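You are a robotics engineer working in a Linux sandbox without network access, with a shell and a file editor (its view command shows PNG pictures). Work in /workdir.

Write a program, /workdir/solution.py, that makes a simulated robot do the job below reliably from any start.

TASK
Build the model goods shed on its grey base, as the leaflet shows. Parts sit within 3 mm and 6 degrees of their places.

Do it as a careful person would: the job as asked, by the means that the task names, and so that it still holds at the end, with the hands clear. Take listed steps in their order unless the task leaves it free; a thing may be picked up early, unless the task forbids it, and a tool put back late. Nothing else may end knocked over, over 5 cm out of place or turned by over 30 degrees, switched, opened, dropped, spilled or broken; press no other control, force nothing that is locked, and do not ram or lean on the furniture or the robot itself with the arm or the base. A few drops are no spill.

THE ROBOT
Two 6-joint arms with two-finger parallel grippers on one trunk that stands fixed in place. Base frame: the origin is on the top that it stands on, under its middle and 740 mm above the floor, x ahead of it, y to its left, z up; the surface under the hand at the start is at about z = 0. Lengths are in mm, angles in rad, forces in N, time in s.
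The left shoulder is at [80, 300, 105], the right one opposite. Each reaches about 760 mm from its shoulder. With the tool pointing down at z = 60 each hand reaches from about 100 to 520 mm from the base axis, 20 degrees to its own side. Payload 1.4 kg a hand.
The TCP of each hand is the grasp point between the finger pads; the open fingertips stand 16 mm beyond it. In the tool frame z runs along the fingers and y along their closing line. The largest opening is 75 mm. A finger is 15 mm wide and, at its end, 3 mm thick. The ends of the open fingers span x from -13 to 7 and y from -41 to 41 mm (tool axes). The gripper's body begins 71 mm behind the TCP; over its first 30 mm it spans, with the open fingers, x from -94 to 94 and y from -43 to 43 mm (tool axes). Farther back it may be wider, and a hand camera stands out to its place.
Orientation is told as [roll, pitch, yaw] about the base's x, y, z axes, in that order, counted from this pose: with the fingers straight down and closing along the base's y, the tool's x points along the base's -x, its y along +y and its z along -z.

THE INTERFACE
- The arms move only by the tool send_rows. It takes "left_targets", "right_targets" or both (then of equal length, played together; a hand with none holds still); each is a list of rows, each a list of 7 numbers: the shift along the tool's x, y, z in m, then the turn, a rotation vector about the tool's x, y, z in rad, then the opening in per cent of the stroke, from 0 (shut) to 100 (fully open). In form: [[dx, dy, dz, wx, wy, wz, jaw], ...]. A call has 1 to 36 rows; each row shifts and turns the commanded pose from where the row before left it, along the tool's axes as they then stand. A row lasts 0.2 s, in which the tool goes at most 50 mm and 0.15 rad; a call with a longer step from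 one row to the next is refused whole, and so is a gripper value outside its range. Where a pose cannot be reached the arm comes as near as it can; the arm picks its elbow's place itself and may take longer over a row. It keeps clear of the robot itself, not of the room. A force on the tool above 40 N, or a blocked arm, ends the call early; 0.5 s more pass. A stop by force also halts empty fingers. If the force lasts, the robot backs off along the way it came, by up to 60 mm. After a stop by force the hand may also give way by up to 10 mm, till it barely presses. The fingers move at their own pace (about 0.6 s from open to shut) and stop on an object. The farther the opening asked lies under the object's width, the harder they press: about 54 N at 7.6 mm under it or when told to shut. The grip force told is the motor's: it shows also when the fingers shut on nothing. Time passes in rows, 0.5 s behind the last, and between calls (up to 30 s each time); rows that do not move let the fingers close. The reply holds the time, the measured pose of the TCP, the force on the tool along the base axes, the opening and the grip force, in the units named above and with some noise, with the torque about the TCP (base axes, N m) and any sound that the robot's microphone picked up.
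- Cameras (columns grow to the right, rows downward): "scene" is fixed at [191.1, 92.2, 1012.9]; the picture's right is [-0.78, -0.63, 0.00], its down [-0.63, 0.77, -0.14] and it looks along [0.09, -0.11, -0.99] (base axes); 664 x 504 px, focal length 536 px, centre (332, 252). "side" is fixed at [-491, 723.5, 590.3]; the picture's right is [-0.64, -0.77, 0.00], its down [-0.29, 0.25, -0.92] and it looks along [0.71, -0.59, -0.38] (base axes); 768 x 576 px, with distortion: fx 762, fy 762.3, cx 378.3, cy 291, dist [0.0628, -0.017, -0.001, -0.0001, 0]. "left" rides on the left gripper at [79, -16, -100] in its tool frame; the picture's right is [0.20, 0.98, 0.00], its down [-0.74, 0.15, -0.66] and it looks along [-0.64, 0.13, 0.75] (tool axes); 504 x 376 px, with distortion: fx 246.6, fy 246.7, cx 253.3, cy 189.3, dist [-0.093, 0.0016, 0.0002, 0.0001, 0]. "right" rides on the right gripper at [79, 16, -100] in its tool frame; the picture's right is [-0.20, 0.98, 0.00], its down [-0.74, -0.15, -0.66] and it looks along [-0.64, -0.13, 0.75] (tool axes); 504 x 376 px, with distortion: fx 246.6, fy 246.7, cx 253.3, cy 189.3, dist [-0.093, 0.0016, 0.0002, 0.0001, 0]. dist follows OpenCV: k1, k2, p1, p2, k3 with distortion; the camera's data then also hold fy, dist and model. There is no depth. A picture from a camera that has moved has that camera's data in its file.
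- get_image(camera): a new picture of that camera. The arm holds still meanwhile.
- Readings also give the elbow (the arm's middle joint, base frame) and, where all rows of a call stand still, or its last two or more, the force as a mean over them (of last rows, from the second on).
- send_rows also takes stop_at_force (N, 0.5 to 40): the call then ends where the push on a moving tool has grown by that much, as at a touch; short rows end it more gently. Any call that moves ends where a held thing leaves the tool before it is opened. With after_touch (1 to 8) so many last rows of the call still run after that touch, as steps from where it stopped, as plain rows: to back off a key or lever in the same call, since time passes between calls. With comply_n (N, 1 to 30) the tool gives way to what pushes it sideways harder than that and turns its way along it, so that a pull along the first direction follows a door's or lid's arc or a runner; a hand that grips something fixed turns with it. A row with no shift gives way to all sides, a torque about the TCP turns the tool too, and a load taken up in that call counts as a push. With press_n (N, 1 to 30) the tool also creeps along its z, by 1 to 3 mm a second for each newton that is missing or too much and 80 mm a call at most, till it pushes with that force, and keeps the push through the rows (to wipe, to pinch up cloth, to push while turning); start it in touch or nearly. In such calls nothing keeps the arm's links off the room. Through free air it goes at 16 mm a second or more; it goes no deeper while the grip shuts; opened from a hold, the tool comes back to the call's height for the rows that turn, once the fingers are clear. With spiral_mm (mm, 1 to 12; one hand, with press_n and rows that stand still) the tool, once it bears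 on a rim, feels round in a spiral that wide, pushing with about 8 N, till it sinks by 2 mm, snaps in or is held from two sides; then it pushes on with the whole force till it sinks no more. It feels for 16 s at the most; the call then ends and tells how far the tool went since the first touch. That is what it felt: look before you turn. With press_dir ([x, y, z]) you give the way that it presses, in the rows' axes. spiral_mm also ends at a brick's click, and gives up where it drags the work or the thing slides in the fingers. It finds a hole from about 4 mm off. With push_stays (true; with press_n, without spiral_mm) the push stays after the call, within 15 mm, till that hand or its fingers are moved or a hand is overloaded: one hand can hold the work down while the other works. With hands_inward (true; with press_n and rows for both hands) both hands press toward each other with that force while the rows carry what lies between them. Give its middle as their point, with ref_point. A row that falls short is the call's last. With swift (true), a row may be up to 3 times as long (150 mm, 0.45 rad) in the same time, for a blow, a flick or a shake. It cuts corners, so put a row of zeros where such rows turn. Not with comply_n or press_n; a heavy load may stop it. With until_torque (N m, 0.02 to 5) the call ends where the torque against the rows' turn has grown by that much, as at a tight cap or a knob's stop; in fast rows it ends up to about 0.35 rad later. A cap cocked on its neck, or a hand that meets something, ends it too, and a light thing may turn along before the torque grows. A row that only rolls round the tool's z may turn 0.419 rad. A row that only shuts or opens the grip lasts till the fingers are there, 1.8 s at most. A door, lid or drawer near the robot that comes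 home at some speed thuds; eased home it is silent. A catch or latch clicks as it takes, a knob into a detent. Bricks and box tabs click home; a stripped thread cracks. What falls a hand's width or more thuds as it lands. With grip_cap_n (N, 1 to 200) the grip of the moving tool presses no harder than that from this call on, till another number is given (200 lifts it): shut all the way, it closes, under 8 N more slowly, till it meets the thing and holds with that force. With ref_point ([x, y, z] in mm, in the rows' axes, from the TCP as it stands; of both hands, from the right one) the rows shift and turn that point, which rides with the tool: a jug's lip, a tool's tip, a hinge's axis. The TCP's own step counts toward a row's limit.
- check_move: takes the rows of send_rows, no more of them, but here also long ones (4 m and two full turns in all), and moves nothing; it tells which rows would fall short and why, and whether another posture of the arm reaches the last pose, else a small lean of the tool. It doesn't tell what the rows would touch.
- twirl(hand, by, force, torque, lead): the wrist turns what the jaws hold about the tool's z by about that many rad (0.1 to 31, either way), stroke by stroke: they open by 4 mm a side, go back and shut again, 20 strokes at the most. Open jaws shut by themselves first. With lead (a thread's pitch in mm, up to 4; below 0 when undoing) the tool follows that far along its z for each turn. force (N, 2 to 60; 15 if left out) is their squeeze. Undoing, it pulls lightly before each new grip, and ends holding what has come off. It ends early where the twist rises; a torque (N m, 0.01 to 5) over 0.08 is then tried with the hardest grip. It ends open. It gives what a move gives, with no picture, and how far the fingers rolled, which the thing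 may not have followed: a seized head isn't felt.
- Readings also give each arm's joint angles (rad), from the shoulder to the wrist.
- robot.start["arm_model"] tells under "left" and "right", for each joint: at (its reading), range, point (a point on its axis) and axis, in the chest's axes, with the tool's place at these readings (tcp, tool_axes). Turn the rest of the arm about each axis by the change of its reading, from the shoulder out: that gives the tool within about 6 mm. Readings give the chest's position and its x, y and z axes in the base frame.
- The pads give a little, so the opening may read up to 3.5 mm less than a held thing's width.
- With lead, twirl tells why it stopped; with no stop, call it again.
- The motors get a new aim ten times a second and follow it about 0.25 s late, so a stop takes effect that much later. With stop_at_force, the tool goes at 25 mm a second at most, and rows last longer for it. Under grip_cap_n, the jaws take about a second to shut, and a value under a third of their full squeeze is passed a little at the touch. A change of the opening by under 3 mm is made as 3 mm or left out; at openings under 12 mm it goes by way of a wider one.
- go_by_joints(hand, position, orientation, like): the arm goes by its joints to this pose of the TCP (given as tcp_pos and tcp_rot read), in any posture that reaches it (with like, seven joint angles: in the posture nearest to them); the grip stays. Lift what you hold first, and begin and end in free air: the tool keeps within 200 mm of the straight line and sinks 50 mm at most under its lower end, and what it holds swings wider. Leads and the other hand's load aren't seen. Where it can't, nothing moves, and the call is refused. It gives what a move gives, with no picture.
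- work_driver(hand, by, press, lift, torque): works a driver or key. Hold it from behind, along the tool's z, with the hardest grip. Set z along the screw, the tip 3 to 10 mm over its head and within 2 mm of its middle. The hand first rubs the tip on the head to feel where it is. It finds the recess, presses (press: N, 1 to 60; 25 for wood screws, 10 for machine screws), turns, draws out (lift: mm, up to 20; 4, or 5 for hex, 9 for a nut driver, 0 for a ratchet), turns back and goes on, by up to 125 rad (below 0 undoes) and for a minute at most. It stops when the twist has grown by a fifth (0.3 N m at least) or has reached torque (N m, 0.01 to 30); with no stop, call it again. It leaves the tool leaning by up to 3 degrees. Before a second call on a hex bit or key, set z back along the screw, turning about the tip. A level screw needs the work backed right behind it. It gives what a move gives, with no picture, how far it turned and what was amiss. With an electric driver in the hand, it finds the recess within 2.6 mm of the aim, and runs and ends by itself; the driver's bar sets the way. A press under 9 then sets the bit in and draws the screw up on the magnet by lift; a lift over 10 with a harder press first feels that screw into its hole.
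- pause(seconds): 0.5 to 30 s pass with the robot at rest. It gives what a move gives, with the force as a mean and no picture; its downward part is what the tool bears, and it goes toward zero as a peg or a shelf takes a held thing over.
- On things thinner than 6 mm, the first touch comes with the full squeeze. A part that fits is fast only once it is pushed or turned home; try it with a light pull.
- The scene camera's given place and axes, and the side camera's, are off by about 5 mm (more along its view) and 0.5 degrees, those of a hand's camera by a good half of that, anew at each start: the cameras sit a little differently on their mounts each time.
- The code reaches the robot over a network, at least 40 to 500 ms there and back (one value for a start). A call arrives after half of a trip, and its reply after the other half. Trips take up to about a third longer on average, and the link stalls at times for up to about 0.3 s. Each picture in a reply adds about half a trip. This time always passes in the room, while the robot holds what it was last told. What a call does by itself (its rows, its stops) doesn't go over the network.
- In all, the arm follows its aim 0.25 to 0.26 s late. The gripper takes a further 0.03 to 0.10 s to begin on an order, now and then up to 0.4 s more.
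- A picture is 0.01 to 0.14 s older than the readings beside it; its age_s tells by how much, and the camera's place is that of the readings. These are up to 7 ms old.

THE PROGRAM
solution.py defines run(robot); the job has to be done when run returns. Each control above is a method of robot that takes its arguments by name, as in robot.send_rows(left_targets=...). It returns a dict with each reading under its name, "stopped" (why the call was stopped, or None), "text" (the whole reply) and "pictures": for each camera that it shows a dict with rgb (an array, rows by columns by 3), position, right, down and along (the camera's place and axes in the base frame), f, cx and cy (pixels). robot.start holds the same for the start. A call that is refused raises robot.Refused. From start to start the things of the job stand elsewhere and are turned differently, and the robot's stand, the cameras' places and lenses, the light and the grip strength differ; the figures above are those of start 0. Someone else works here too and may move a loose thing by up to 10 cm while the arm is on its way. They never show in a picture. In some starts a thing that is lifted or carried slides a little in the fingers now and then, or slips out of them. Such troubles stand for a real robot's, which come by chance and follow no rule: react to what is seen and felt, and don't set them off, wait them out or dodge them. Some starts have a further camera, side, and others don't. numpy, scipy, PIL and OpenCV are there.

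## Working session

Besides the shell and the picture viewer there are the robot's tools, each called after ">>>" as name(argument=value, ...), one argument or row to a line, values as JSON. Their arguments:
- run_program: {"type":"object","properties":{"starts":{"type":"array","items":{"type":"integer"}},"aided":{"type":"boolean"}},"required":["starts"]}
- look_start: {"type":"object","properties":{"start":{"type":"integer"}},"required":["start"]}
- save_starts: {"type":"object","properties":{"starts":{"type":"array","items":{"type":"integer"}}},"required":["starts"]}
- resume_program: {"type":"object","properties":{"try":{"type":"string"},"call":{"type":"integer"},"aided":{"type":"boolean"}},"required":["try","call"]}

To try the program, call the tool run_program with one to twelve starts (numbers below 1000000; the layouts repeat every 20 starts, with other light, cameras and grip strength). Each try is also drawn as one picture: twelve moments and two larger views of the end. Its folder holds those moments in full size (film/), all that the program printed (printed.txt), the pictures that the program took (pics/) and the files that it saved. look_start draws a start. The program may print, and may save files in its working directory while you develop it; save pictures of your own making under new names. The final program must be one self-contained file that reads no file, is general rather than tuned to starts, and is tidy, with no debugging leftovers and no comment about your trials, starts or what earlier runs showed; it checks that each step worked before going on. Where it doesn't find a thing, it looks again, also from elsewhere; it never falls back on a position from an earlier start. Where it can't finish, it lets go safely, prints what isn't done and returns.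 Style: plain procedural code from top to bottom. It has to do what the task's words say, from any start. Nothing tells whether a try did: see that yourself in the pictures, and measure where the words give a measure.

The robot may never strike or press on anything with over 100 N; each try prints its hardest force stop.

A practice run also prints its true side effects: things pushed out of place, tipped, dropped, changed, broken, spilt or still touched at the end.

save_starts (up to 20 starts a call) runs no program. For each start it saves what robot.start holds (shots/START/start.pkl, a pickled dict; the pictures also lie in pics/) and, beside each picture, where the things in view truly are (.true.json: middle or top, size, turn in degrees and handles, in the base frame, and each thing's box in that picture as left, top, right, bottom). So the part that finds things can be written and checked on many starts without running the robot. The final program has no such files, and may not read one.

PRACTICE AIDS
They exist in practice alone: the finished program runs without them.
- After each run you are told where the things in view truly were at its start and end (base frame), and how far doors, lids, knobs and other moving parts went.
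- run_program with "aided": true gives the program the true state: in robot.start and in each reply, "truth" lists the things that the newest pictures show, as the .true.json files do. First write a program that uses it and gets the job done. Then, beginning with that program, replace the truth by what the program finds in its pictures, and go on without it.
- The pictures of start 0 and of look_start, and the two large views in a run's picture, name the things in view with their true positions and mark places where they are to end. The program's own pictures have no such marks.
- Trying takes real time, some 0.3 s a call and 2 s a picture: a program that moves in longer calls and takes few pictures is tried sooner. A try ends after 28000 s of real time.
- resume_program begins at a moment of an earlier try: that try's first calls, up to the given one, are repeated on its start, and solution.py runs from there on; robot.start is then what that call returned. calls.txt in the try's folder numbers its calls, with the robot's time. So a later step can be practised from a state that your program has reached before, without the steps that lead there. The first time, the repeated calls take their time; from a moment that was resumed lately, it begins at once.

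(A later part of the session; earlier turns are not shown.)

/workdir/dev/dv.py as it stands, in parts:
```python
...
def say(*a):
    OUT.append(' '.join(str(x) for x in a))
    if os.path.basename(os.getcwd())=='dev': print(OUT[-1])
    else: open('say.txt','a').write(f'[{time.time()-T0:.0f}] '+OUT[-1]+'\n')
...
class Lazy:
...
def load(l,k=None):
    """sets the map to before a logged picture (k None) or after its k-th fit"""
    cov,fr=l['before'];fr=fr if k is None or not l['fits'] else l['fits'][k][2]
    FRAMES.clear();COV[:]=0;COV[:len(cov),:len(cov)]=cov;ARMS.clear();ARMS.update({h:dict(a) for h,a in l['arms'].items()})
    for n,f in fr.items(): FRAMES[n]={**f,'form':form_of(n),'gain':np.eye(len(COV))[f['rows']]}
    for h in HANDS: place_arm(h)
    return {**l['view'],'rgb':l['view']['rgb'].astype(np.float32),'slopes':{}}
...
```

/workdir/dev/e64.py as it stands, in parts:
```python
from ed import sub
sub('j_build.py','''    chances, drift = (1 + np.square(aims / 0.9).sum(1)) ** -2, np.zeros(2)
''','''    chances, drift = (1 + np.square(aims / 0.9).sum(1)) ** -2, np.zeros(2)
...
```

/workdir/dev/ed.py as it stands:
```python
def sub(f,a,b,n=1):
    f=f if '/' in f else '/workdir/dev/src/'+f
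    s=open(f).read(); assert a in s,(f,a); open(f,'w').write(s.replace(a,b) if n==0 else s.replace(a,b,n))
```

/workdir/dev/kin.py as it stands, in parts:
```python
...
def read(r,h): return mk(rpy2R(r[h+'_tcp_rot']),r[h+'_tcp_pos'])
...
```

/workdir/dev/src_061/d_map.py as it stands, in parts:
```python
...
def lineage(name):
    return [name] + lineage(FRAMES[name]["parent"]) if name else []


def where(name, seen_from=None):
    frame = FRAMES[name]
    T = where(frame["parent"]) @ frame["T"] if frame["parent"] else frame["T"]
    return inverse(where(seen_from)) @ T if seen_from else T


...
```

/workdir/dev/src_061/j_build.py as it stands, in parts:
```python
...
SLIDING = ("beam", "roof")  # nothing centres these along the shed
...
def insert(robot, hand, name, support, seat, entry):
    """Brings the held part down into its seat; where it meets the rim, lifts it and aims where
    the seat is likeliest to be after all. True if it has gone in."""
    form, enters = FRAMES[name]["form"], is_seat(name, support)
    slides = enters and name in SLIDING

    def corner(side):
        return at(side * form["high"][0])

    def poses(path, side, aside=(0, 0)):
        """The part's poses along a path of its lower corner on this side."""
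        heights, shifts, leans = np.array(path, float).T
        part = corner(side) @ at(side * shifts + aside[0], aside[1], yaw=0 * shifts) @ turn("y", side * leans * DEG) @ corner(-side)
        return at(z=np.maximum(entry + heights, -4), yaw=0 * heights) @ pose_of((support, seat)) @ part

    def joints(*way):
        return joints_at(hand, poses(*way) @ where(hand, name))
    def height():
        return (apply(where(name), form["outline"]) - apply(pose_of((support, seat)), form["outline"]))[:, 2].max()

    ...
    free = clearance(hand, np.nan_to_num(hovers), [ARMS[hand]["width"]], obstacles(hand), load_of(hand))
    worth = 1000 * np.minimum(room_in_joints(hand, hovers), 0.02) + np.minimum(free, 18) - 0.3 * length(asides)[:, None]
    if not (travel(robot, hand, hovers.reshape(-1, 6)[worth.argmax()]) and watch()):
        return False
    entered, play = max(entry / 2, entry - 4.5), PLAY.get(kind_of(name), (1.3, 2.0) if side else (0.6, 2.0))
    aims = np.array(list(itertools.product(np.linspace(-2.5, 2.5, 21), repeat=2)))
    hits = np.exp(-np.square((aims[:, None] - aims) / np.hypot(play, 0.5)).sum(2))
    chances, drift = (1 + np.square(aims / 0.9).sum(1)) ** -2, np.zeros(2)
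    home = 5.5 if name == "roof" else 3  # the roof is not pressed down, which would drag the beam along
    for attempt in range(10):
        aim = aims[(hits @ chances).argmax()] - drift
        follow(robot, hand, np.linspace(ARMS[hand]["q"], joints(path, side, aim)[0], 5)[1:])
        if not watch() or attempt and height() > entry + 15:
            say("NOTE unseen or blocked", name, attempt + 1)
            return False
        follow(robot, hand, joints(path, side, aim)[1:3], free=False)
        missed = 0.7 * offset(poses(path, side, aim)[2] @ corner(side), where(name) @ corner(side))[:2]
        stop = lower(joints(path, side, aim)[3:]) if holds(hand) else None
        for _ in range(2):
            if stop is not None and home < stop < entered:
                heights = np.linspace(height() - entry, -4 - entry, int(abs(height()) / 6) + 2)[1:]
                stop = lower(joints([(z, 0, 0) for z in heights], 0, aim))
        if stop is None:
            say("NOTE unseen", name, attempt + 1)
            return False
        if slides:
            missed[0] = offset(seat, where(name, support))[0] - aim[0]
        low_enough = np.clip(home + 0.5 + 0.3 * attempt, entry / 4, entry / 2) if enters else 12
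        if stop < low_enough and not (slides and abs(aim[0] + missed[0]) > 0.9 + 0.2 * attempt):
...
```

```bash
cd /workdir/runs; awk '/STEP chimney/{p=1} p' 061_start7008/say.txt | grep -v -e 'grip shares' -e 'travel' -e '  share' | cut -c1-190 | head -90
```

```text
[1184] STEP chimney left 0.61 tilt 30 lean 0 [ 0.  0. 36.] 21.8 0.89 roof [50.   0.  43.2] 0
[1184] plan_move chimney -> True 0.1s
[1185]   way None [51. 72.] -6.2 0
[1185] route right -> True 0.2s
[1189] pass_through right -> True 4.8s
[1190]   way None [71. 26.] -0.3 0
[1190] route left -> True 0.0s
[1195] pass_through left -> True 5.8s
[1196]   fit 147 {'post 4': (4, 0.25), 'base': (45, 1.0), 'chimney': (95, 0.84)} 0.2s
[1196]   approach 34 [ 0.22 -1.22  0.52 -0.16  0.14 -0.01] [0.45 0.18 0.38 0.21 0.26 0.24]
[1196]   approach 0 [17.16 -1.12 29.72 -0.16  0.14 -0.01] [0.45 0.18 0.38 0.21 0.26 0.24]
[1197]   fit 148 {'base': (28, 1.0), 'chimney': (106, 0.7)} 0.1s
[1197]   approach 0 [ 0.69 -0.22  1.76 -0.07 -0.05  0.23] [0.41 0.17 0.32 0.21 0.26 0.26]
[1199]   fit 149 {'base': (27, 1.0), 'chimney': (108, 0.76)} 0.1s
[1199]   approach 0 [-0.02 -0.25  0.44  0.05 -0.03  0.14] [0.39 0.16 0.32 0.2  0.26 0.26]
[1201]   opening 21.1 21.8
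[1201]   grip [0.41 0.   0.96 0.   0.09 0.  ] [0.68 0.15 0.65 0.3  0.34 0.4 ]
[1204] take left chimney -> True 19.8s
[1205]   carry chimney [40. 30.] -0.1 0
[1205] route left -> True 0.1s
[1210] pass_through left -> True 5.2s
[1210]   fit 150 {'chimney': (94, 0.82)} 0.2s
[1210]   fit 150 {'chimney': (96, 0.84)} 0.2s
[1211]   fit 150 {'chimney': (96, 0.84)} 0.1s
[1211]   fit 150 {'chimney': (99, 0.85)} 0.1s
[1211]   fit 150 {'chimney': (97, 0.85)} 0.0s
[1211]   fit 150 {'chimney': (108, 0.5)} 0.0s
[1211]   fit 150 {'post rack': (227, 0.85), 'roof': (213, 0.94)} 0.3s
[1211]   seen True [ 1.52  0.78 37.17  0.06  0.2   0.3 ] 37.2 [0.46 0.22 0.37] grip [ 0.1  -0.06  0.22  0.06  0.06 -0.08]
[1214]   fit 151 {'chimney': (97, 0.84)} 0.2s
[1214]   fit 151 {'chimney': (99, 0.84)} 0.2s
[1214]   fit 151 {'chimney': (100, 0.84)} 0.2s
[1214]   fit 151 {'chimney': (100, 0.84)} 0.2s
[1215]   fit 151 {'chimney': (99, 0.84)} 0.2s
[1215]   fit 151 {'post rack': (176, 0.91), 'roof': (227, 0.85)} 0.5s
[1215]   seen True [-0.31 -0.96 11.88 -0.13  0.27  0.21] 12.0 [0.45 0.19 0.31] grip [ 0.12 -0.08  0.17  0.08 -0.06 -0.07]
[1220]   lowered, by readings [ 0.89  0.02  0.37  0.11  0.04 -0.25] 0.4 [0. 0.] 0 missed [ 0.   -0.47]
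[1221]   fit 152 {'chimney': (86, 0.71)} 0.1s
[1221]   fit 152 {'chimney': (88, 0.69)} 0.1s
[1221]   fit 152 {'post rack': (154, 0.94), 'roof': (243, 0.84)} 0.4s
[1221]   seen True [ 0.58 -0.06  0.49  0.08 -0.04 -0.19] 0.5 [0.5 0.2 0.3] grip [ 0.16 -0.09  0.08  0.08 -0.15 -0.07]
[1221] TAPS chimney 1
[1221] insert left chimney roof -> True 17.1s
[1227]   fit 153 {'post rack': (213, 0.83), 'roof': (182, 0.89)} 0.8s
[1228]   fit 153 {'chimney': (94, 0.81)} 0.2s
[1228]   fit 153 {'chimney': (97, 0.78)} 0.1s
[1228] spot chimney -> True 0.3s
[1229] viewpoint -> left 1.3s
[1230]   way None [26. 31.] -0.1 0
[1230] route left -> True 0.2s
[1233] pass_through left -> True 3.5s
[1234]   fit 154 {'post rack': (287, 0.77), 'wall rack': (36, 1.0), 'base': (38, 1.0), 'roof': (360, 0.93), 'chimney': (102, 0.97)} 0.6s
[1234]   gauged chimney left [-97. -52. 261.] [ 0.38 -0.22  0.33 -0.22 -0.21 -0.34] [0.78 0.44 0.61]
[1235] viewpoint -> right 1.3s
[1236]   way None [27. 72.] -0.5 0
[1236] route left -> True 0.1s
[1241] pass_through left -> True 5.6s
[1241]   way None [72. 33.] -2.0 0
[1241] route right -> True 0.2s
[1246] pass_through right -> True 5.6s
[1248]   fit 155 {'wall rack': (199, 0.85), 'post 6': (27, 1.0), 'gable 2': (10, 0.8), 'base': (69, 0.94), 'roof': (322, 0.83), 'chimney': (102, 0.97), 'vent': (18, 0.67)} 1.1s
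[1248]   gauged chimney right [149. -56. 277.] [ 0.36 -0.3   0.25 -0.4  -0.01 -0.46] [0.36 0.27 0.2 ]
[1248] gauge chimney roof -> None 20.0s
[1248]   seated? chimney True [ 0.36 -0.3   0.25 -0.4  -0.01 -0.46] [0.36 0.27 0.2  0.38 0.47 0.61]
[1248] build_step chimney -> True 63.4s
[1249] CHECKPOINT 16 clock 1399.2
[1249]   seated? vent True [ 260.19 -225.69 -117.5    -0.05   -0.11  -58.34] [0.35 0.51 0.56 0.12 0.12 0.31]
[1249] STEP vent left 0.45 tilt 30 lean 0 [-6.    0.   33.39] 17.0 0.67 roof [-47.    0.   43.2] 0
[1249] plan_move vent -> True 0.2s
[1249]   way None [32. 72.] -1.8 0
[1249] route right -> True 0.1s
[1254] pass_through right -> True 4.8s
[1254]   way None [72.  8.] -1.2 0
[1254] route left -> True 0.2s
[1259] pass_through left -> True 5.3s
[1259]   fit 156 {'vent': (69, 0.88)} 0.1s
[1259]   approach 26 [-2.72 -0.76 -0.06 -0.23 -0.15  0.15] [0.67 0.2  0.55 0.28 0.29 0.38]
[1259]   approach 0 [10.05 -0.63 22.16 -0.23 -0.15  0.15] [0.67 0.2  0.55 0.28 0.29 0.38]
[1261]   fit 157 {'wall rack': (17, 1.0), 'vent': (54, 0.85)} 0.4s
[1261]   approach 0 [-1.36  0.4  -0.44  0.02 -0.37 -0.03] [0.41 0.2  0.38 0.27 0.24 0.34]
[1264]   opening 15.0 17.0
[1264]   grip [-1.33  0.   -0.47 -0.   -0.33 -0.  ] [0.34 0.15 0.53 0.3  0.32 0.4 ]
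[1267] take left vent -> True 17.7s
[1267]   carry vent [50. 30.] -0.3 0
[1267] route left -> True 0.1s
[1272] pass_through left -> True 5.2s
[1272]   fit 158 {'vent': (30, 0.93)} 0.1s
[1272]   fit 158 {'vent': (32, 0.88)} 0.1s
[1272]   fit 158 {'vent': (27, 0.96)} 0.1s
[1272]   fit 158 {'vent': (30, 0.97)} 0.0s
```

```bash
cd /workdir/dev; grep -n -A8 'def checkpoint' dv.py; grep -n -A8 'def restore' dv.py; cat > t100.py <<'E'
import sys,glob,pickle;sys.path.insert(0,'/workdir/dev')
from dv import *
for d in sorted(sum([glob.glob(f'/workdir/runs/{n}_*') for n in sys.argv[1:]],[])):
    L=open(d+'/say.txt').read().splitlines();out=[];step=None
    Z=Lazy(d)
    for i,l in enumerate(L):
        if '] STEP ' in l and l.split()[2] in('chimney','vent','barrel','pot'): step=l.split()[2:4];out.append('| '+' '.join(step)+' t'+l.split()[6])
        if step and ('gauged' in l or 'TAPS' in l):
            n=[int(x.split()[2]) for x in L[max(0,i-12):i] if ' fit ' in x and x.split()[2].isdigit()][-1]
            load(Z[n],-1);out.append(('T' if 'TAPS' in l else '')+f"{where('roof','base')[0,3]+10:.1f}")
    print(d[-9:],' '.join(out))
E
OMP_NUM_THREADS=1 python t100.py 061 057 | cut -c1-220
```

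```text
93:def checkpoint(robot,name,done=()):
94-    """state for resume_program: the number of the last call is in calls.txt at this clock"""
95-    if name in SEEN: say('NOTE recheck',name,FRAMES[name]['sure'],six(offset(nearest_seat(name),where(name,STEPS[name][0]))));return
96-    SEEN.add(name)
97-    tag=list(STEPS).index(name) if name in STEPS else name
98-    r=robot.pause(seconds=0.5);say('CHECKPOINT',tag,'clock',r['clock'])
99-    [v.update(slopes={}) for v in FIRST_VIEWS.values()];pickle.dump((remember()[0],{n:{k:v for k,v in f.items() if k not in('form',)} for n,f in FRAMES.items()},ARMS,FIXTURES,FIRST_VIEWS if tag==0 else {},set(done)),open(f'ck_{tag}.pkl','wb'))
100-def restore(path):
101-    cov,fr,arms,fx,ln,done=pickle.load(open(path,'rb'));FIRST_VIEWS.update(pickle.load(open(os.path.dirname(path)+'/ck_0.pkl','rb'))[4]);FRAMES.clear();COV[:]=cov;ARMS.clear();ARMS.update(arms);FIXTURES.clear();FIXTURES.update(fx);enter_fixtures()
100:def restore(path):
101-    cov,fr,arms,fx,ln,done=pickle.load(open(path,'rb'));FIRST_VIEWS.update(pickle.load(open(os.path.dirname(path)+'/ck_0.pkl','rb'))[4]);FRAMES.clear();COV[:]=cov;ARMS.clear();ARMS.update(arms);FIXTURES.clear();FIXTURES.update(fx);enter_fixtures()
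102-    for n,f in fr.items(): FRAMES[n]={**f,'form':form_of(n)}
103-    return done
104-wrap('gauge');wrap('take');wrap('insert');wrap('build_step');wrap('plan_move',lambda r:r is not None)
105-def closeups(L,items,name,z=10,r=32,s=6,cols=6,names=None,out='a'):
106-    """items: picture numbers or (number, fit index); a plain and an overlaid crop round a thing"""
107-    ims=[];lab=[]
108-    for it in items:
start6010 | chimney right t10 T0.1 0.1 0.2 | vent right t10 T0.2 0.3 0.2 0.3 | barrel right t-10 T0.3 0.1 0.0 -0.0 | pot right t20 T-1.7 -1.6 -1.7 -1.8 -1.7
start6011 | chimney left t20 T-0.3 -0.3 -0.2 | vent right t10 T-0.1 -0.2 -0.2 -0.2 -0.2 | barrel right t-10 T-0.2 -0.2 -0.2 -0.2 | pot left t20 T-0.2 -0.3 -0.3 -0.3 -0.5 -0.4
start6012 | chimney right t10 T-1.1 -1.0 -1.1 | vent right t10 T-0.9 -0.9 -0.9 -1.0 -1.0 -1.0 | vent right t9 -1.0 -1.0 -1.0 -1.0 | barrel right t-10 T-1.0 -1.1 -1.1 -1.1 -1.2 | pot right t20 T-0.9 -1.0 -0.9 -0.9 -1.6 -1
start6013 | chimney right t20 T-0.5 -0.4 -0.4 | vent left t40 T-0.3 -0.4 -0.4 -0.3 | barrel left t0 T-0.2 -0.2 -0.3 -0.2 | pot right t20 T-0.4 -0.5 -0.5 -0.6 -0.6 -0.7
start6014 | chimney right t10 T-0.1 -0.1 -0.1 | vent left t20 T0.1 0.1 0.1 0.1 0.1 | barrel right t-10 T0.2 0.1 0.0 -0.1 | pot right t20 T-0.7 -0.7 -0.7 -0.7 -0.6 -1.0
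start6015 | chimney right t20 T0.0 0.0 0.1 | vent left t20 T-0.1 -0.0 -0.0 -0.0 | barrel right t-10 T-0.1 -0.1 -0.1 -0.2 | pot left t30 T-0.5 -0.6 -0.4 -0.4 -0.7 -0.5
start6016 | chimney right t30 T-0.2 -0.1 -0.1 | vent right t20 T-1.1 -1.0 -0.9 -0.9 -0.8 | vent right t19 -0.8 -0.8 -0.8 | barrel right t0 T-0.8 -0.7 -0.7 -0.7 -0.7 | pot left t30 T-0.5 -0.1 -0.1 -0.1 0.0 -0.1
start6017 | chimney right t20 T-0.0 -0.1 -0.1 | vent left t20 T-1.3 -0.9 -0.9 -0.8 | barrel right t-30 T-0.7 -0.6 -0.6 -0.6 | pot right t20 T-0.8 -0.8 -0.8 -0.7 -0.9 -0.7
start6018 | chimney right t20 T1.2 1.4 1.4 | vent right t10 T1.5 1.5 1.5 1.5 1.5 | barrel left t-30 T1.5 1.5 1.5 1.5 | pot left t20 T0.9 0.8 0.8 0.8 0.7 0.8
start6019 | chimney right t20 T-0.6 -0.6 -0.7 | vent right t20 T-0.4 -0.3 -0.1 -0.2 -0.2 | barrel right t-10 T-0.2 -0.4 -0.4 -0.5 | pot left t30 T-0.3 -0.3 -0.3 -0.3 -0.1 -0.2
start6028 | chimney left t30 T-0.6 -0.6 -0.3 | vent left t30 T-0.7 -0.6 -0.5 -0.4 -0.4 | barrel right t-10 T-0.4 -0.5 -0.5 -0.5 -0.5 | pot right t20 T-0.3 -0.5 -0.5 -0.6 -0.4 -0.6
start6048 | chimney left t30 T0.9 1.1 1.0 | vent left t30 T1.0 1.0 1.0 1.0 | barrel right t-10 T1.1 1.1 1.0 0.9 | pot right t20 T-0.0 -0.3 -0.5 -0.4 -0.6 -0.9
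start7000 | chimney left t50 T-0.0 0.0 -0.1 | vent right t20 T-0.1 -0.1 -0.1 -0.1 | barrel left t-20 T-0.0 -0.0 -0.1 -0.1 | pot right t30 T0.2 0.0 -0.2 -0.1 0.1 0.0
start7001 | chimney right t30 T1.0 1.2 1.2 | vent right t10 T1.4 1.3 1.3 1.3 | barrel right t0 T1.3 1.2 1.3 1.3 | pot right t20 T1.4 1.3 1.3 1.3 1.5 1.4
start7002 | chimney right t10 | chimney right t10 T0.6 0.5 0.6 | vent left t30 T0.3 0.3 0.3 0.3 | barrel left t-10 T0.4 0.4 0.4 0.3 | pot right t30 T0.2 0.1 0.2 0.2 0.3 0.2
start7003 | chimney left t20 T-0.2 -0.1 -0.2 | vent left t10 T-0.4 -0.4 -0.4 -0.4 | barrel right t50 T-0.3 -0.3 -0.4 -0.3 | pot left t20 T-0.3 -0.1 -0.3 -0.2 -0.2 -0.2
start7004 | chimney right t20 T0.6 0.6 0.6 | vent right t20 T0.2 0.2 0.2 0.1 0.1 | barrel right t-10 T0.3 0.2 0.2 0.2 | pot right t20 T-0.1 -0.1 -0.1 -0.2 -0.1 -0.2
start7005 | chimney right t10 T1.0 0.9 0.9 | vent right t20 T0.9 0.9 1.0 1.0 | barrel right t-30 | barrel right t50 T1.0 | barrel left t-20 T0.9 0.8 0.7 0.7 | pot right t20 T0.4 0.4 0.3 0.3 0.6 0.5
start7008 | chimney left t30 T-0.0 -0.1 -0.0 | vent left t30 T-0.5 -0.5 -0.4 -0.3 -0.3 | barrel right t-10 T-0.2 -0.4 -0.4 -0.4 | pot right t20 T-1.3 -1.4 -1.4 -1.5 -1.5 -1.5
start7012 | chimney right t10 T-0.5 -0.9 -0.8 -0.8 | vent right t10 T-0.7 -0.8 -0.8 -0.8 -0.8 | barrel right t-10 T-0.8 -0.8 -0.9 -1.0 -1.0 | pot right t20 T-0.8 -0.8 -0.7 -0.8 -1.0 -1.5 -1.5
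start7016 | chimney right t30 T1.3 1.4 1.5 | vent right t20 T0.6 0.7 0.7 0.8 | barrel right t0 T0.8 0.8 0.9 0.9 | pot right t30 T1.1 1.2 1.2 1.2 1.2 1.2
start7036 | chimney right t30 T0.3 0.4 0.4 0.4 | vent right t20 T-0.2 -0.1 -0.0 0.1 0.1 | barrel right t0 T0.0 0.0 0.0 0.0 0.0 | pot right t30 T0.2 0.3 0.4 0.4 0.4 0.4
```

```bash
cd /workdir/dev; grep -n -A6 'def lineage' src/*.py; cat > e65.py <<'E'
from ed import sub
sub('j_build.py','''    slides = enters and name in SLIDING

''','''    slides = enters and name in SLIDING
    # The roof and what goes on it are not pressed down, which would drag the beam or the roof along.
    home, deepest = 5.5 if name == "roof" else 3, -0.8 if "roof" in lineage(support) else -4

''')
sub('j_build.py','''    home = 5.5 if name == "roof" else 3  # the roof is not pressed down, which would drag the beam along
''','')
sub('j_build.py','np.maximum(entry + heights, -4)','np.maximum(entry + heights, deepest)')
sub('j_build.py','height() - entry, -4 - entry,','height() - entry, deepest - entry,')
E
PYTHONPATH=. python e65.py; diff src_061/j_build.py src/j_build.py
```

```text
src/d_map.py:25:def lineage(name):
src/d_map.py-26-    return [name] + lineage(FRAMES[name]["parent"]) if name else []
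src/d_map.py-27-
src/d_map.py-28-
src/d_map.py-29-def where(name, seen_from=None):
src/d_map.py-30-    frame = FRAMES[name]
src/d_map.py-31-    T = where(frame["parent"]) @ frame["T"] if frame["parent"] else frame["T"]
108a109,110
>     # The roof and what goes on it are not pressed down, which would drag the beam or the roof along.
>     home, deepest = 5.5 if name == "roof" else 3, -0.8 if "roof" in lineage(support) else -4
117c119
<         return at(z=np.maximum(entry + heights, -4), yaw=0 * heights) @ pose_of((support, seat)) @ part
---
>         return at(z=np.maximum(entry + heights, deepest), yaw=0 * heights) @ pose_of((support, seat)) @ part
156d157
<     home = 5.5 if name == "roof" else 3  # the roof is not pressed down, which would drag the beam along
168c169
<                 heights = np.linspace(height() - entry, -4 - entry, int(abs(height()) / 6) + 2)[1:]
---
>                 heights = np.linspace(height() - entry, deepest - entry, int(abs(height()) / 6) + 2)[1:]
```

>>> run_program(
  starts=[7006,7007,7009,7010,7011,7013,7014,7015,7017,7018,7019,7028],
)

```text
start 7006: the program ran to its end; ended at 1771 s after 752 calls; force stops 0; side effects: none; picture: runs/062_start7006/film.png
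truly, at the start (base frame, mm): goods shed base middle [337.0, -46.0, 10.0], turned -89.0 degrees; grooved timber post middle [260.0, -227.0, 41.0], turned -90.0 degrees; grooved timber post middle [260.0, -275.0, 41.0], turned -90.0 degrees; grooved timber post middle [260.0, -323.0, 41.0], turned -90.0 degrees; grooved timber post middle [310.0, -227.0, 41.0], turned -90.0 degrees; grooved timber post middle [310.0, -275.0, 41.0], turned -90.0 degrees; grooved timber post middle [310.0, -323.0, 41.0], turned -90.0 degrees; door panel middle [261.0, 127.0, 35.0], turned -90.0 degrees; window panel middle [307.0, 127.0, 35.0], turned -90.0 degrees; window panel middle [353.0, 127.0, 35.0], turned -90.0 degrees; plain brick panel middle [399.0, 127.0, 35.0], turned -90.0 degrees; plastered partition middle [261.0, 217.0, 50.0], turned -90.0 degrees; brick gable middle [330.0, 217.0, 50.0], turned -90.0 degrees; brick gable middle [400.0, 217.0, 50.0], turned -90.0 degrees; ridge beam middle [583.0, 191.0, 8.0], turned -175.0 degrees; slate roof middle [430.0, -265.0, 26.0], turned -90.0 degrees
truly, at the end (base frame, mm): goods shed base middle [337.0, -46.0, 10.0], turned -89.0 degrees; grooved timber post middle [377.0, -36.0, 42.0], turned -90.0 degrees; grooved timber post middle [297.0, -105.0, 42.0], turned -179.0 degrees; grooved timber post middle [377.0, -104.0, 42.0], turned -89.0 degrees; grooved timber post middle [296.0, 32.0, 42.0], turned -89.0 degrees; grooved timber post middle [376.0, 32.0, 42.0], turned -90.0 degrees; grooved timber post middle [296.0, -36.0, 42.0], turned -179.0 degrees; door panel middle [296.0, -2.0, 49.0], turned -90.0 degrees; window panel middle [377.0, -70.0, 49.0], turned -90.0 degrees; window panel middle [296.0,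 -70.0, 49.0], turned -89.0 degrees; plastered partition middle [337.0, -36.0, 64.0], turned 0.0 degrees; brick gable middle [336.0, 32.0, 64.0], turned -180.0 degrees; brick gable middle [338.0, -105.0, 64.0], turned 1.0 degrees; slate roof middle [337.0, -35.0, 101.0], turned -89.0 degrees; brick chimney middle [337.0, -84.0, 139.0], turned 1.0 degrees; chimney pot middle [337.0, -84.0, 165.0], turned 117.0 degrees
The shed is built.

start 7007: the program ran to its end; ended at 1495 s after 651 calls; force stops 0; side effects: none; picture: runs/062_start7007/film.png
truly, at the start (base frame, mm): goods shed base middle [259.0, 3.0, 10.0], turned -76.0 degrees; grooved timber post middle [260.0, -177.0, 41.0], turned -90.0 degrees; grooved timber post middle [260.0, -225.0, 41.0], turned -90.0 degrees; grooved timber post middle [260.0, -273.0, 41.0], turned -90.0 degrees; grooved timber post middle [310.0, -177.0, 41.0], turned -90.0 degrees; grooved timber post middle [310.0, -225.0, 41.0], turned -90.0 degrees; grooved timber post middle [310.0, -273.0, 41.0], turned -90.0 degrees; door panel middle [261.0, 177.0, 35.0], turned -90.0 degrees; window panel middle [307.0, 177.0, 35.0], turned -90.0 degrees; window panel middle [353.0, 177.0, 35.0], turned -90.0 degrees; plain brick panel middle [399.0, 177.0, 35.0], turned -90.0 degrees; plastered partition middle [261.0, 267.0, 50.0], turned -90.0 degrees; brick gable middle [330.0, 267.0, 50.0], turned -90.0 degrees; brick gable middle [400.0, 267.0, 50.0], turned -90.0 degrees; ridge beam middle [476.0, 180.0, 8.0], turned 97.0 degrees; slate roof middle [423.0, -244.0, 26.0], turned -90.0 degrees
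truly, at the end (base frame, mm): goods shed base middle [259.0, 3.0, 10.0], turned -76.0 degrees; grooved timber post middle [295.0, 23.0, 42.0], turned -76.0 degrees; grooved timber post middle [235.0, -63.0, 42.0], turned -76.0 degrees; grooved timber post middle [312.0, -43.0, 42.0], turned 104.0 degrees; grooved timber post middle [201.0, 69.0, 42.0], turned 14.0 degrees; grooved timber post middle [279.0, 89.0, 42.0], turned 14.0 degrees; grooved timber post middle [218.0, 3.0, 42.0], turned 104.0 degrees; door panel middle [209.0, 37.0, 49.0], turned -76.0 degrees; window panel middle [304.0, -10.0, 49.0], turned -75.0 degrees; window panel middle [226.0, -30.0, 49.0], turned -75.0 degrees; plain brick panel middle [287.0, 56.0, 49.0], turned -75.0 degrees; plastered partition middle [256.0, 13.0, 64.0], turned 14.0 degrees; brick gable middle [239.0, 79.0, 64.0], turned 14.0 degrees; brick gable middle [274.0, -53.0, 64.0], turned 14.0 degrees; ridge beam middle [256.0, 11.0, 106.0], turned -75.0 degrees; slate roof middle [256.0, 13.0, 101.0], turned -75.0 degrees
The shed is built.

start 7009: the program ran to its end; ended at 1395 s after 635 calls; force stops 0; side effects: none; picture: runs/062_start7009/film.png
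truly, at the start (base frame, mm): goods shed base middle [298.0, -68.0, 10.0], turned -90.0 degrees; grooved timber post middle [260.0, -227.0, 41.0], turned -90.0 degrees; grooved timber post middle [260.0, -275.0, 41.0], turned -90.0 degrees; grooved timber post middle [260.0, -323.0, 41.0], turned -90.0 degrees; grooved timber post middle [310.0, -227.0, 41.0], turned -90.0 degrees; grooved timber post middle [310.0, -275.0, 41.0], turned -90.0 degrees; grooved timber post middle [310.0, -323.0, 41.0], turned -90.0 degrees; door panel middle [261.0, 127.0, 35.0], turned -90.0 degrees; window panel middle [307.0, 127.0, 35.0], turned -90.0 degrees; window panel middle [353.0, 127.0, 35.0], turned -90.0 degrees; plain brick panel middle [399.0, 127.0, 35.0], turned -90.0 degrees; plastered partition middle [261.0, 217.0, 50.0], turned -90.0 degrees; brick gable middle [330.0, 217.0, 50.0], turned -90.0 degrees; brick gable middle [400.0, 217.0, 50.0], turned -90.0 degrees; ridge beam middle [518.0, 237.0, 8.0], turned 52.0 degrees; slate roof middle [423.0, -294.0, 26.0], turned -93.0 degrees
truly, at the end (base frame, mm): goods shed base middle [298.0, -69.0, 10.0], turned -90.0 degrees; grooved timber post middle [337.0, -58.0, 42.0], turned -90.0 degrees; grooved timber post middle [258.0, -127.0, 42.0], turned 0.0 degrees; grooved timber post middle [338.0, -127.0, 42.0], turned -90.0 degrees; grooved timber post middle [258.0, 10.0, 42.0], turned 0.0 degrees; grooved timber post middle [337.0, 10.0, 42.0], turned -90.0 degrees; grooved timber post middle [258.0, -58.0, 42.0], turned -90.0 degrees; door panel middle [257.0, -24.0, 49.0], turned -90.0 degrees; window panel middle [337.0, -93.0, 49.0], turned -90.0 degrees; window panel middle [257.0, -92.0,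 49.0], turned -90.0 degrees; plain brick panel middle [337.0, -24.0, 49.0], turned -90.0 degrees; plastered partition middle [298.0, -58.0, 64.0], turned 0.0 degrees; brick gable middle [298.0, 10.0, 64.0], turned -180.0 degrees; brick gable middle [298.0, -127.0, 64.0], turned 1.0 degrees; ridge beam middle [297.0, -58.0, 106.0], turned -90.0 degrees; slate roof middle [298.0, -58.0, 101.0], turned -90.0 degrees
The shed is built.

start 7010: the program ran to its end; ended at 1954 s after 780 calls; force stops 0; side effects: none; picture: runs/062_start7010/film.png
truly, at the start (base frame, mm): goods shed base middle [264.0, -71.0, 10.0], turned -100.0 degrees; grooved timber post middle [160.0, -227.0, 41.0], turned -90.0 degrees; grooved timber post middle [160.0, -275.0, 41.0], turned -90.0 degrees; grooved timber post middle [160.0, -323.0, 41.0], turned -90.0 degrees; grooved timber post middle [210.0, -227.0, 41.0], turned -90.0 degrees; grooved timber post middle [210.0, -275.0, 41.0], turned -90.0 degrees; grooved timber post middle [210.0, -323.0, 41.0], turned -90.0 degrees; door panel middle [161.0, 127.0, 35.0], turned -90.0 degrees; window panel middle [207.0, 127.0, 35.0], turned -90.0 degrees; window panel middle [253.0, 127.0, 35.0], turned -90.0 degrees; plain brick panel middle [299.0, 127.0, 35.0], turned -90.0 degrees; plastered partition middle [161.0, 217.0, 50.0], turned -90.0 degrees; brick gable middle [230.0, 217.0, 50.0], turned -90.0 degrees; brick gable middle [300.0, 217.0, 50.0], turned -90.0 degrees; ridge beam middle [355.0, 227.0, 8.0], turned -63.0 degrees; slate roof middle [339.0, -324.0, 26.0], turned -13.0 degrees
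truly, at the end (base frame, mm): goods shed base middle [265.0, -71.0, 10.0], turned -100.0 degrees; grooved timber post middle [306.0, -68.0, 42.0], turned -100.0 degrees; grooved timber post middle [215.0, -121.0, 42.0], turned -10.0 degrees; grooved timber post middle [294.0, -135.0, 42.0], turned 80.0 degrees; grooved timber post middle [239.0, 13.0, 42.0], turned 80.0 degrees; grooved timber post middle [318.0, -1.0, 42.0], turned -100.0 degrees; grooved timber post middle [227.0, -54.0, 42.0], turned 170.0 degrees; window panel middle [300.0, -102.0, 49.0], turned -100.0 degrees; window panel middle [221.0, -87.0, 49.0], turned -101.0 degrees; plain brick panel middle [312.0, -34.0, 49.0], turned -101.0 degrees; plastered partition middle [267.0, -61.0, 64.0], turned -10.0 degrees; brick gable middle [278.0, 6.0, 64.0], turned -10.0 degrees; brick gable middle [255.0, -129.0, 64.0], turned 170.0 degrees; ridge beam middle [266.0, -62.0, 106.0], turned -100.0 degrees; slate roof middle [267.0, -61.0, 101.0], turned -100.0 degrees; brick chimney middle [258.0, -110.0, 139.0], turned -100.0 degrees
The shed is built.

start 7011: the program ran to its end; ended at 1782 s after 713 calls; force stops 0; side effects: none; picture: runs/062_start7011/film.png
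truly, at the start (base frame, mm): goods shed base middle [263.0, -55.0, 10.0], turned 112.0 degrees; grooved timber post middle [260.0, -227.0, 41.0], turned -90.0 degrees; grooved timber post middle [260.0, -275.0, 41.0], turned -90.0 degrees; grooved timber post middle [260.0, -323.0, 41.0], turned -90.0 degrees; grooved timber post middle [310.0, -227.0, 41.0], turned -90.0 degrees; grooved timber post middle [310.0, -275.0, 41.0], turned -90.0 degrees; grooved timber post middle [310.0, -323.0, 41.0], turned -90.0 degrees; door panel middle [261.0, 127.0, 35.0], turned -90.0 degrees; window panel middle [307.0, 127.0, 35.0], turned -90.0 degrees; window panel middle [353.0, 127.0, 35.0], turned -90.0 degrees; plain brick panel middle [399.0, 127.0, 35.0], turned -90.0 degrees; plastered partition middle [261.0, 217.0, 50.0], turned -90.0 degrees; brick gable middle [330.0, 217.0, 50.0], turned -90.0 degrees; brick gable middle [400.0, 217.0, 50.0], turned -90.0 degrees; ridge beam middle [455.0, 3.0, 8.0], turned 85.0 degrees; slate roof middle [410.0, -278.0, 26.0], turned -96.0 degrees
truly, at the end (base frame, mm): goods shed base middle [263.0, -55.0, 10.0], turned 112.0 degrees; grooved timber post middle [229.0, -79.0, 42.0], turned -68.0 degrees; grooved timber post middle [278.0, 14.0, 42.0], turned 21.0 degrees; grooved timber post middle [204.0, -16.0, 42.0], turned 112.0 degrees; grooved timber post middle [329.0, -113.0, 42.0], turned -158.0 degrees; grooved timber post middle [254.0, -142.0, 42.0], turned -68.0 degrees; grooved timber post middle [303.0, -49.0, 42.0], turned 112.0 degrees; door panel middle [316.0, -82.0, 49.0], turned -68.0 degrees; window panel middle [217.0, -47.0, 49.0], turned -68.0 degrees; window panel middle [291.0, -18.0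, 49.0], turned -68.0 degrees; plain brick panel middle [242.0, -111.0, 49.0], turned -68.0 degrees; plastered partition middle [266.0, -64.0, 64.0], turned 21.0 degrees; brick gable middle [291.0, -128.0, 64.0], turned -158.0 degrees; brick gable middle [241.0, -1.0, 64.0], turned -158.0 degrees; ridge beam middle [266.0, -64.0, 106.0], turned 112.0 degrees; slate roof middle [266.0, -65.0, 101.0], turned 112.0 degrees
The shed is built.

start 7013: the program ran to its end; ended at 1516 s after 624 calls; force stops 0; side effects: none; picture: runs/062_start7013/film.png
truly, at the start (base frame, mm): goods shed base middle [270.0, -10.0, 10.0], turned -88.0 degrees; grooved timber post middle [210.0, -177.0, 41.0], turned -90.0 degrees; grooved timber post middle [210.0, -225.0, 41.0], turned -90.0 degrees; grooved timber post middle [210.0, -273.0, 41.0], turned -90.0 degrees; grooved timber post middle [260.0, -177.0, 41.0], turned -90.0 degrees; grooved timber post middle [260.0, -225.0, 41.0], turned -90.0 degrees; grooved timber post middle [260.0, -273.0, 41.0], turned -90.0 degrees; door panel middle [211.0, 177.0, 35.0], turned -90.0 degrees; window panel middle [257.0, 177.0, 35.0], turned -90.0 degrees; window panel middle [303.0, 177.0, 35.0], turned -90.0 degrees; plain brick panel middle [349.0, 177.0, 35.0], turned -90.0 degrees; plastered partition middle [211.0, 267.0, 50.0], turned -90.0 degrees; brick gable middle [280.0, 267.0, 50.0], turned -90.0 degrees; brick gable middle [350.0, 267.0, 50.0], turned -90.0 degrees; ridge beam middle [427.0, 160.0, 8.0], turned -125.0 degrees; slate roof middle [416.0, -203.0, 26.0], turned -87.0 degrees
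truly, at the end (base frame, mm): goods shed base middle [270.0, -10.0, 10.0], turned -88.0 degrees; grooved timber post middle [309.0, 1.0, 42.0], turned -88.0 degrees; grooved timber post middle [232.0, -69.0, 42.0], turned -177.0 degrees; grooved timber post middle [312.0, -67.0, 42.0], turned -87.0 degrees; grooved timber post middle [227.0, 67.0, 42.0], turned 92.0 degrees; grooved timber post middle [307.0, 70.0, 42.0], turned -88.0 degrees; grooved timber post middle [229.0, -1.0, 42.0], turned 2.0 degrees; door panel middle [228.0, 33.0, 49.0], turned -88.0 degrees; window panel middle [310.0, -32.0, 49.0], turned -88.0 degrees; window panel middle [230.0, -35.0, 49.0], turned -88.0 degrees; plain brick panel middle [309.0, 36.0, 49.0], turned -88.0 degrees; plastered partition middle [269.0, 0.0, 64.0], turned 2.0 degrees; brick gable middle [268.0, 68.0, 64.0], turned 1.0 degrees; brick gable middle [271.0, -68.0, 64.0], turned -178.0 degrees; ridge beam middle [269.0, -1.0, 106.0], turned -89.0 degrees; slate roof middle [269.0, 0.0, 101.0], turned -88.0 degrees
The shed is built.

start 7014: the program ran to its end; ended at 1555 s after 660 calls; force stops 0; side effects: none; picture: runs/062_start7014/film.png
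truly, at the start (base frame, mm): goods shed base middle [334.0, -56.0, 10.0], turned -105.0 degrees; grooved timber post middle [210.0, -227.0, 41.0], turned -90.0 degrees; grooved timber post middle [210.0, -275.0, 41.0], turned -90.0 degrees; grooved timber post middle [210.0, -323.0, 41.0], turned -90.0 degrees; grooved timber post middle [260.0, -227.0, 41.0], turned -90.0 degrees; grooved timber post middle [260.0, -275.0, 41.0], turned -90.0 degrees; grooved timber post middle [260.0, -323.0, 41.0], turned -90.0 degrees; door panel middle [211.0, 127.0, 35.0], turned -90.0 degrees; window panel middle [257.0, 127.0, 35.0], turned -90.0 degrees; window panel middle [303.0, 127.0, 35.0], turned -90.0 degrees; plain brick panel middle [349.0, 127.0, 35.0], turned -90.0 degrees; plastered partition middle [211.0, 217.0, 50.0], turned -90.0 degrees; brick gable middle [280.0, 217.0, 50.0], turned -90.0 degrees; brick gable middle [350.0, 217.0, 50.0], turned -90.0 degrees; ridge beam middle [400.0, 159.0, 8.0], turned 77.0 degrees; slate roof middle [409.0, -312.0, 26.0], turned -91.0 degrees
truly, at the end (base frame, mm): goods shed base middle [334.0, -56.0, 10.0], turned -105.0 degrees; grooved timber post middle [375.0, -57.0, 42.0], turned -105.0 degrees; grooved timber post middle [280.0, -102.0, 42.0], turned -105.0 degrees; grooved timber post middle [358.0, -123.0, 42.0], turned 75.0 degrees; grooved timber post middle [316.0, 30.0, 42.0], turned -105.0 degrees; grooved timber post middle [393.0, 9.0, 42.0], turned -15.0 degrees; grooved timber post middle [298.0, -37.0, 42.0], turned 75.0 degrees; door panel middle [308.0, -3.0, 49.0], turned -105.0 degrees; window panel middle [366.0, -89.0, 49.0], turned -105.0 degrees; window panel middle [290.0,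 -69.0, 49.0], turned -105.0 degrees; plain brick panel middle [385.0, -23.0, 49.0], turned -105.0 degrees; brick gable middle [354.0, 20.0, 64.0], turned -15.0 degrees; brick gable middle [319.0, -113.0, 64.0], turned 165.0 degrees; ridge beam middle [337.0, -47.0, 106.0], turned 75.0 degrees; slate roof middle [337.0, -46.0, 101.0], turned -105.0 degrees; brick chimney middle [324.0, -95.0, 139.0], turned 75.0 degrees
The shed is built.

start 7015: the program ran to its end; ended at 2024 s after 807 calls; force stops 0; side effects: none; picture: runs/062_start7015/film.png
truly, at the start (base frame, mm): goods shed base middle [382.0, -14.0, 10.0], turned -92.0 degrees; grooved timber post middle [260.0, -177.0, 41.0], turned -90.0 degrees; grooved timber post middle [260.0, -225.0, 41.0], turned -90.0 degrees; grooved timber post middle [260.0, -273.0, 41.0], turned -90.0 degrees; grooved timber post middle [310.0, -177.0, 41.0], turned -90.0 degrees; grooved timber post middle [310.0, -225.0, 41.0], turned -90.0 degrees; grooved timber post middle [310.0, -273.0, 41.0], turned -90.0 degrees; door panel middle [261.0, 177.0, 35.0], turned -90.0 degrees; window panel middle [307.0, 177.0, 35.0], turned -90.0 degrees; window panel middle [353.0, 177.0, 35.0], turned -90.0 degrees; plain brick panel middle [399.0, 177.0, 35.0], turned -90.0 degrees; plastered partition middle [261.0, 267.0, 50.0], turned -90.0 degrees; brick gable middle [330.0, 267.0, 50.0], turned -90.0 degrees; brick gable middle [400.0, 267.0, 50.0], turned -90.0 degrees; ridge beam middle [442.0, 188.0, 8.0], turned -85.0 degrees; slate roof middle [433.0, -231.0, 26.0], turned 108.0 degrees
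truly, at the end (base frame, mm): goods shed base middle [382.0, -14.0, 10.0], turned -92.0 degrees; grooved timber post middle [340.0, -70.0, 42.0], turned -2.0 degrees; grooved timber post middle [420.0, -73.0, 42.0], turned -2.0 degrees; grooved timber post middle [345.0, 66.0, 42.0], turned 178.0 degrees; grooved timber post middle [425.0, 63.0, 42.0], turned 178.0 degrees; grooved timber post middle [342.0, -2.0, 42.0], turned 178.0 degrees; door panel middle [343.0, 33.0, 49.0], turned -92.0 degrees; window panel middle [421.0, -39.0, 49.0], turned -92.0 degrees; window panel middle [341.0, -35.0, 49.0], turned -92.0 degrees; plain brick panel middle [424.0, 29.0, 49.0], turned -92.0 degrees; plastered partition middle [382.0, -4.0, 64.0], turned -2.0 degrees; brick gable middle [384.0, 65.0, 64.0], turned 178.0 degrees; brick gable middle [380.0, -72.0, 64.0], turned -2.0 degrees; ridge beam middle [382.0, -4.0, 106.0], turned -92.0 degrees; slate roof middle [382.0, -3.0, 101.0], turned -92.0 degrees; brick chimney middle [381.0, -53.0, 139.0], turned 178.0 degrees
The shed is built.

start 7017: the program ran to its end; ended at 1748 s after 740 calls; force stops 0; side effects: none; picture: runs/062_start7017/film.png
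truly, at the start (base frame, mm): goods shed base middle [332.0, -43.0, 10.0], turned -87.0 degrees; grooved timber post middle [260.0, -227.0, 41.0], turned -90.0 degrees; grooved timber post middle [260.0, -275.0, 41.0], turned -90.0 degrees; grooved timber post middle [260.0, -323.0, 41.0], turned -90.0 degrees; grooved timber post middle [310.0, -227.0, 41.0], turned -90.0 degrees; grooved timber post middle [310.0, -275.0, 41.0], turned -90.0 degrees; grooved timber post middle [310.0, -323.0, 41.0], turned -90.0 degrees; door panel middle [261.0, 127.0, 35.0], turned -90.0 degrees; window panel middle [307.0, 127.0, 35.0], turned -90.0 degrees; window panel middle [353.0, 127.0, 35.0], turned -90.0 degrees; plain brick panel middle [399.0, 127.0, 35.0], turned -90.0 degrees; plastered partition middle [261.0, 217.0, 50.0], turned -90.0 degrees; brick gable middle [330.0, 217.0, 50.0], turned -90.0 degrees; brick gable middle [400.0, 217.0, 50.0], turned -90.0 degrees; ridge beam middle [468.0, 227.0, 8.0], turned 90.0 degrees; slate roof middle [427.0, -279.0, 26.0], turned -84.0 degrees
truly, at the end (base frame, mm): goods shed base middle [332.0, -43.0, 10.0], turned -87.0 degrees; grooved timber post middle [371.0, -31.0, 42.0], turned -87.0 degrees; grooved timber post middle [295.0, -103.0, 42.0], turned -86.0 degrees; grooved timber post middle [375.0, -99.0, 42.0], turned 3.0 degrees; grooved timber post middle [287.0, 32.0, 42.0], turned 3.0 degrees; grooved timber post middle [367.0, 37.0, 42.0], turned -177.0 degrees; grooved timber post middle [291.0, -36.0, 42.0], turned -87.0 degrees; door panel middle [289.0, -1.0, 49.0], turned -87.0 degrees; window panel middle [373.0, -64.0, 49.0], turned -87.0 degrees; window panel middle [293.0, -69.0, 49.0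], turned -87.0 degrees; plain brick panel middle [369.0, 4.0, 49.0], turned -87.0 degrees; plastered partition middle [331.0, -33.0, 64.0], turned 4.0 degrees; brick gable middle [326.0, 35.0, 64.0], turned -177.0 degrees; brick gable middle [336.0, -101.0, 64.0], turned 3.0 degrees; ridge beam middle [331.0, -32.0, 106.0], turned -86.0 degrees; slate roof middle [331.0, -31.0, 101.0], turned -86.0 degrees
The shed is built.

start 7018: the program ran to its end; ended at 1769 s after 705 calls; force stops 0; side effects: none; picture: runs/062_start7018/film.png
truly, at the start (base frame, mm): goods shed base middle [341.0, -64.0, 10.0], turned 94.0 degrees; grooved timber post middle [260.0, -227.0, 41.0], turned -90.0 degrees; grooved timber post middle [260.0, -275.0, 41.0], turned -90.0 degrees; grooved timber post middle [260.0, -323.0, 41.0], turned -90.0 degrees; grooved timber post middle [310.0, -227.0, 41.0], turned -90.0 degrees; grooved timber post middle [310.0, -275.0, 41.0], turned -90.0 degrees; grooved timber post middle [310.0, -323.0, 41.0], turned -90.0 degrees; door panel middle [261.0, 127.0, 35.0], turned -90.0 degrees; window panel middle [307.0, 127.0, 35.0], turned -90.0 degrees; window panel middle [353.0, 127.0, 35.0], turned -90.0 degrees; plain brick panel middle [399.0, 127.0, 35.0], turned -90.0 degrees; plastered partition middle [261.0, 217.0, 50.0], turned -90.0 degrees; brick gable middle [330.0, 217.0, 50.0], turned -90.0 degrees; brick gable middle [400.0, 217.0, 50.0], turned -90.0 degrees; ridge beam middle [172.0, 119.0, 8.0], turned -76.0 degrees; slate roof middle [423.0, -284.0, 26.0], turned 7.0 degrees
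truly, at the end (base frame, mm): goods shed base middle [341.0, -64.0, 10.0], turned 94.0 degrees; grooved timber post middle [302.0, -77.0, 42.0], turned 4.0 degrees; grooved timber post middle [377.0, -3.0, 42.0], turned -176.0 degrees; grooved timber post middle [297.0, -10.0, 42.0], turned 5.0 degrees; grooved timber post middle [387.0, -139.0, 42.0], turned -175.0 degrees; grooved timber post middle [307.0, -146.0, 42.0], turned 94.0 degrees; grooved timber post middle [382.0, -71.0, 42.0], turned 96.0 degrees; door panel middle [385.0, -106.0, 49.0], turned -85.0 degrees; window panel middle [300.0, -43.0, 49.0], turned -85.0 degrees; window panel middle [379.0, -37.0, 49.0], turned -86.0 degrees; plain brick panel middle [305.0, -112.0, 49.0], turned -85.0 degrees; plastered partition middle [341.0, -74.0, 64.0], turned 4.0 degrees; brick gable middle [347.0, -143.0, 64.0], turned -176.0 degrees; brick gable middle [336.0, -6.0, 64.0], turned -175.0 degrees; ridge beam middle [341.0, -75.0, 106.0], turned -85.0 degrees; slate roof middle [342.0, -75.0, 101.0], turned 94.0 degrees
The shed is built.

start 7019: the program ran to its end; ended at 1759 s after 675 calls; force stops 0; side effects: none; picture: runs/062_start7019/film.png
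truly, at the start (base frame, mm): goods shed base middle [332.0, -52.0, 10.0], turned -92.0 degrees; grooved timber post middle [260.0, -227.0, 41.0], turned -90.0 degrees; grooved timber post middle [260.0, -275.0, 41.0], turned -90.0 degrees; grooved timber post middle [260.0, -323.0, 41.0], turned -90.0 degrees; grooved timber post middle [310.0, -227.0, 41.0], turned -90.0 degrees; grooved timber post middle [310.0, -275.0, 41.0], turned -90.0 degrees; grooved timber post middle [310.0, -323.0, 41.0], turned -90.0 degrees; door panel middle [261.0, 127.0, 35.0], turned -90.0 degrees; window panel middle [307.0, 127.0, 35.0], turned -90.0 degrees; window panel middle [353.0, 127.0, 35.0], turned -90.0 degrees; plain brick panel middle [399.0, 127.0, 35.0], turned -90.0 degrees; plastered partition middle [261.0, 217.0, 50.0], turned -90.0 degrees; brick gable middle [330.0, 217.0, 50.0], turned -90.0 degrees; brick gable middle [400.0, 217.0, 50.0], turned -90.0 degrees; ridge beam middle [203.0, 225.0, 8.0], turned -115.0 degrees; slate roof middle [418.0, -274.0, 26.0], turned -75.0 degrees
truly, at the end (base frame, mm): goods shed base middle [332.0, -52.0, 10.0], turned -92.0 degrees; grooved timber post middle [373.0, -43.0, 42.0], turned -3.0 degrees; grooved timber post middle [290.0, -108.0, 42.0], turned -92.0 degrees; grooved timber post middle [370.0, -111.0, 42.0], turned -3.0 degrees; grooved timber post middle [295.0, 28.0, 42.0], turned 178.0 degrees; grooved timber post middle [375.0, 25.0, 42.0], turned 178.0 degrees; grooved timber post middle [292.0, -40.0, 42.0], turned -2.0 degrees; door panel middle [293.0, -5.0, 49.0], turned -92.0 degrees; window panel middle [371.0, -77.0, 49.0], turned -93.0 degrees; window panel middle [291.0, -74.0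, 49.0], turned -92.0 degrees; plain brick panel middle [374.0, -8.0, 49.0], turned -92.0 degrees; plastered partition middle [332.0, -42.0, 64.0], turned -2.0 degrees; brick gable middle [334.0, 26.0, 64.0], turned 178.0 degrees; brick gable middle [330.0, -110.0, 64.0], turned 178.0 degrees; ridge beam middle [332.0, -42.0, 106.0], turned 88.0 degrees; slate roof middle [332.0, -41.0, 101.0], turned -92.0 degrees
The shed is built.

start 7028: the program ran to its end; ended at 1828 s after 763 calls; force stops 0; side effects: none; picture: runs/062_start7028/film.png
truly, at the start (base frame, mm): goods shed base middle [319.0, -52.0, 10.0], turned -84.0 degrees; grooved timber post middle [260.0, -227.0, 41.0], turned -90.0 degrees; grooved timber post middle [260.0, -275.0, 41.0], turned -90.0 degrees; grooved timber post middle [260.0, -323.0, 41.0], turned -90.0 degrees; grooved timber post middle [310.0, -227.0, 41.0], turned -90.0 degrees; grooved timber post middle [310.0, -275.0, 41.0], turned -90.0 degrees; grooved timber post middle [310.0, -323.0, 41.0], turned -90.0 degrees; door panel middle [261.0, 127.0, 35.0], turned -90.0 degrees; window panel middle [307.0, 127.0, 35.0], turned -90.0 degrees; window panel middle [353.0, 127.0, 35.0], turned -90.0 degrees; plain brick panel middle [399.0, 127.0, 35.0], turned -90.0 degrees; plastered partition middle [261.0, 217.0, 50.0], turned -90.0 degrees; brick gable middle [330.0, 217.0, 50.0], turned -90.0 degrees; brick gable middle [400.0, 217.0, 50.0], turned -90.0 degrees; ridge beam middle [464.0, 218.0, 8.0], turned -87.0 degrees; slate roof middle [431.0, -299.0, 26.0], turned -85.0 degrees
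truly, at the end (base frame, mm): goods shed base middle [390.0, -51.0, 10.0], turned -82.0 degrees; grooved timber post middle [429.0, -36.0, 42.0], turned 97.0 degrees; grooved timber post middle [359.0, -114.0, 42.0], turned -172.0 degrees; grooved timber post middle [438.0, -103.0, 42.0], turned 97.0 degrees; grooved timber post middle [340.0, 21.0, 42.0], turned -172.0 degrees; grooved timber post middle [420.0, 32.0, 42.0], turned -172.0 degrees; grooved timber post middle [349.0, -46.0, 42.0], turned 8.0 degrees; door panel middle [345.0, -12.0, 49.0], turned -83.0 degrees; window panel middle [433.0, -70.0, 49.0], turned -83.0 degrees; window panel middle [355.0, -80.0, 49.0], turned -82.0 degrees; plain brick panel middle [424.0, -2.0, 49.0], turned -83.0 degrees; plastered partition middle [389.0, -40.0, 64.0], turned -173.0 degrees; brick gable middle [379.0, 26.0, 64.0], turned 8.0 degrees; brick gable middle [399.0, -109.0, 64.0], turned -172.0 degrees; ridge beam middle [389.0, -41.0, 106.0], turned 98.0 degrees; slate roof middle [389.0, -40.0, 101.0], turned -82.0 degrees
The shed is built.
```

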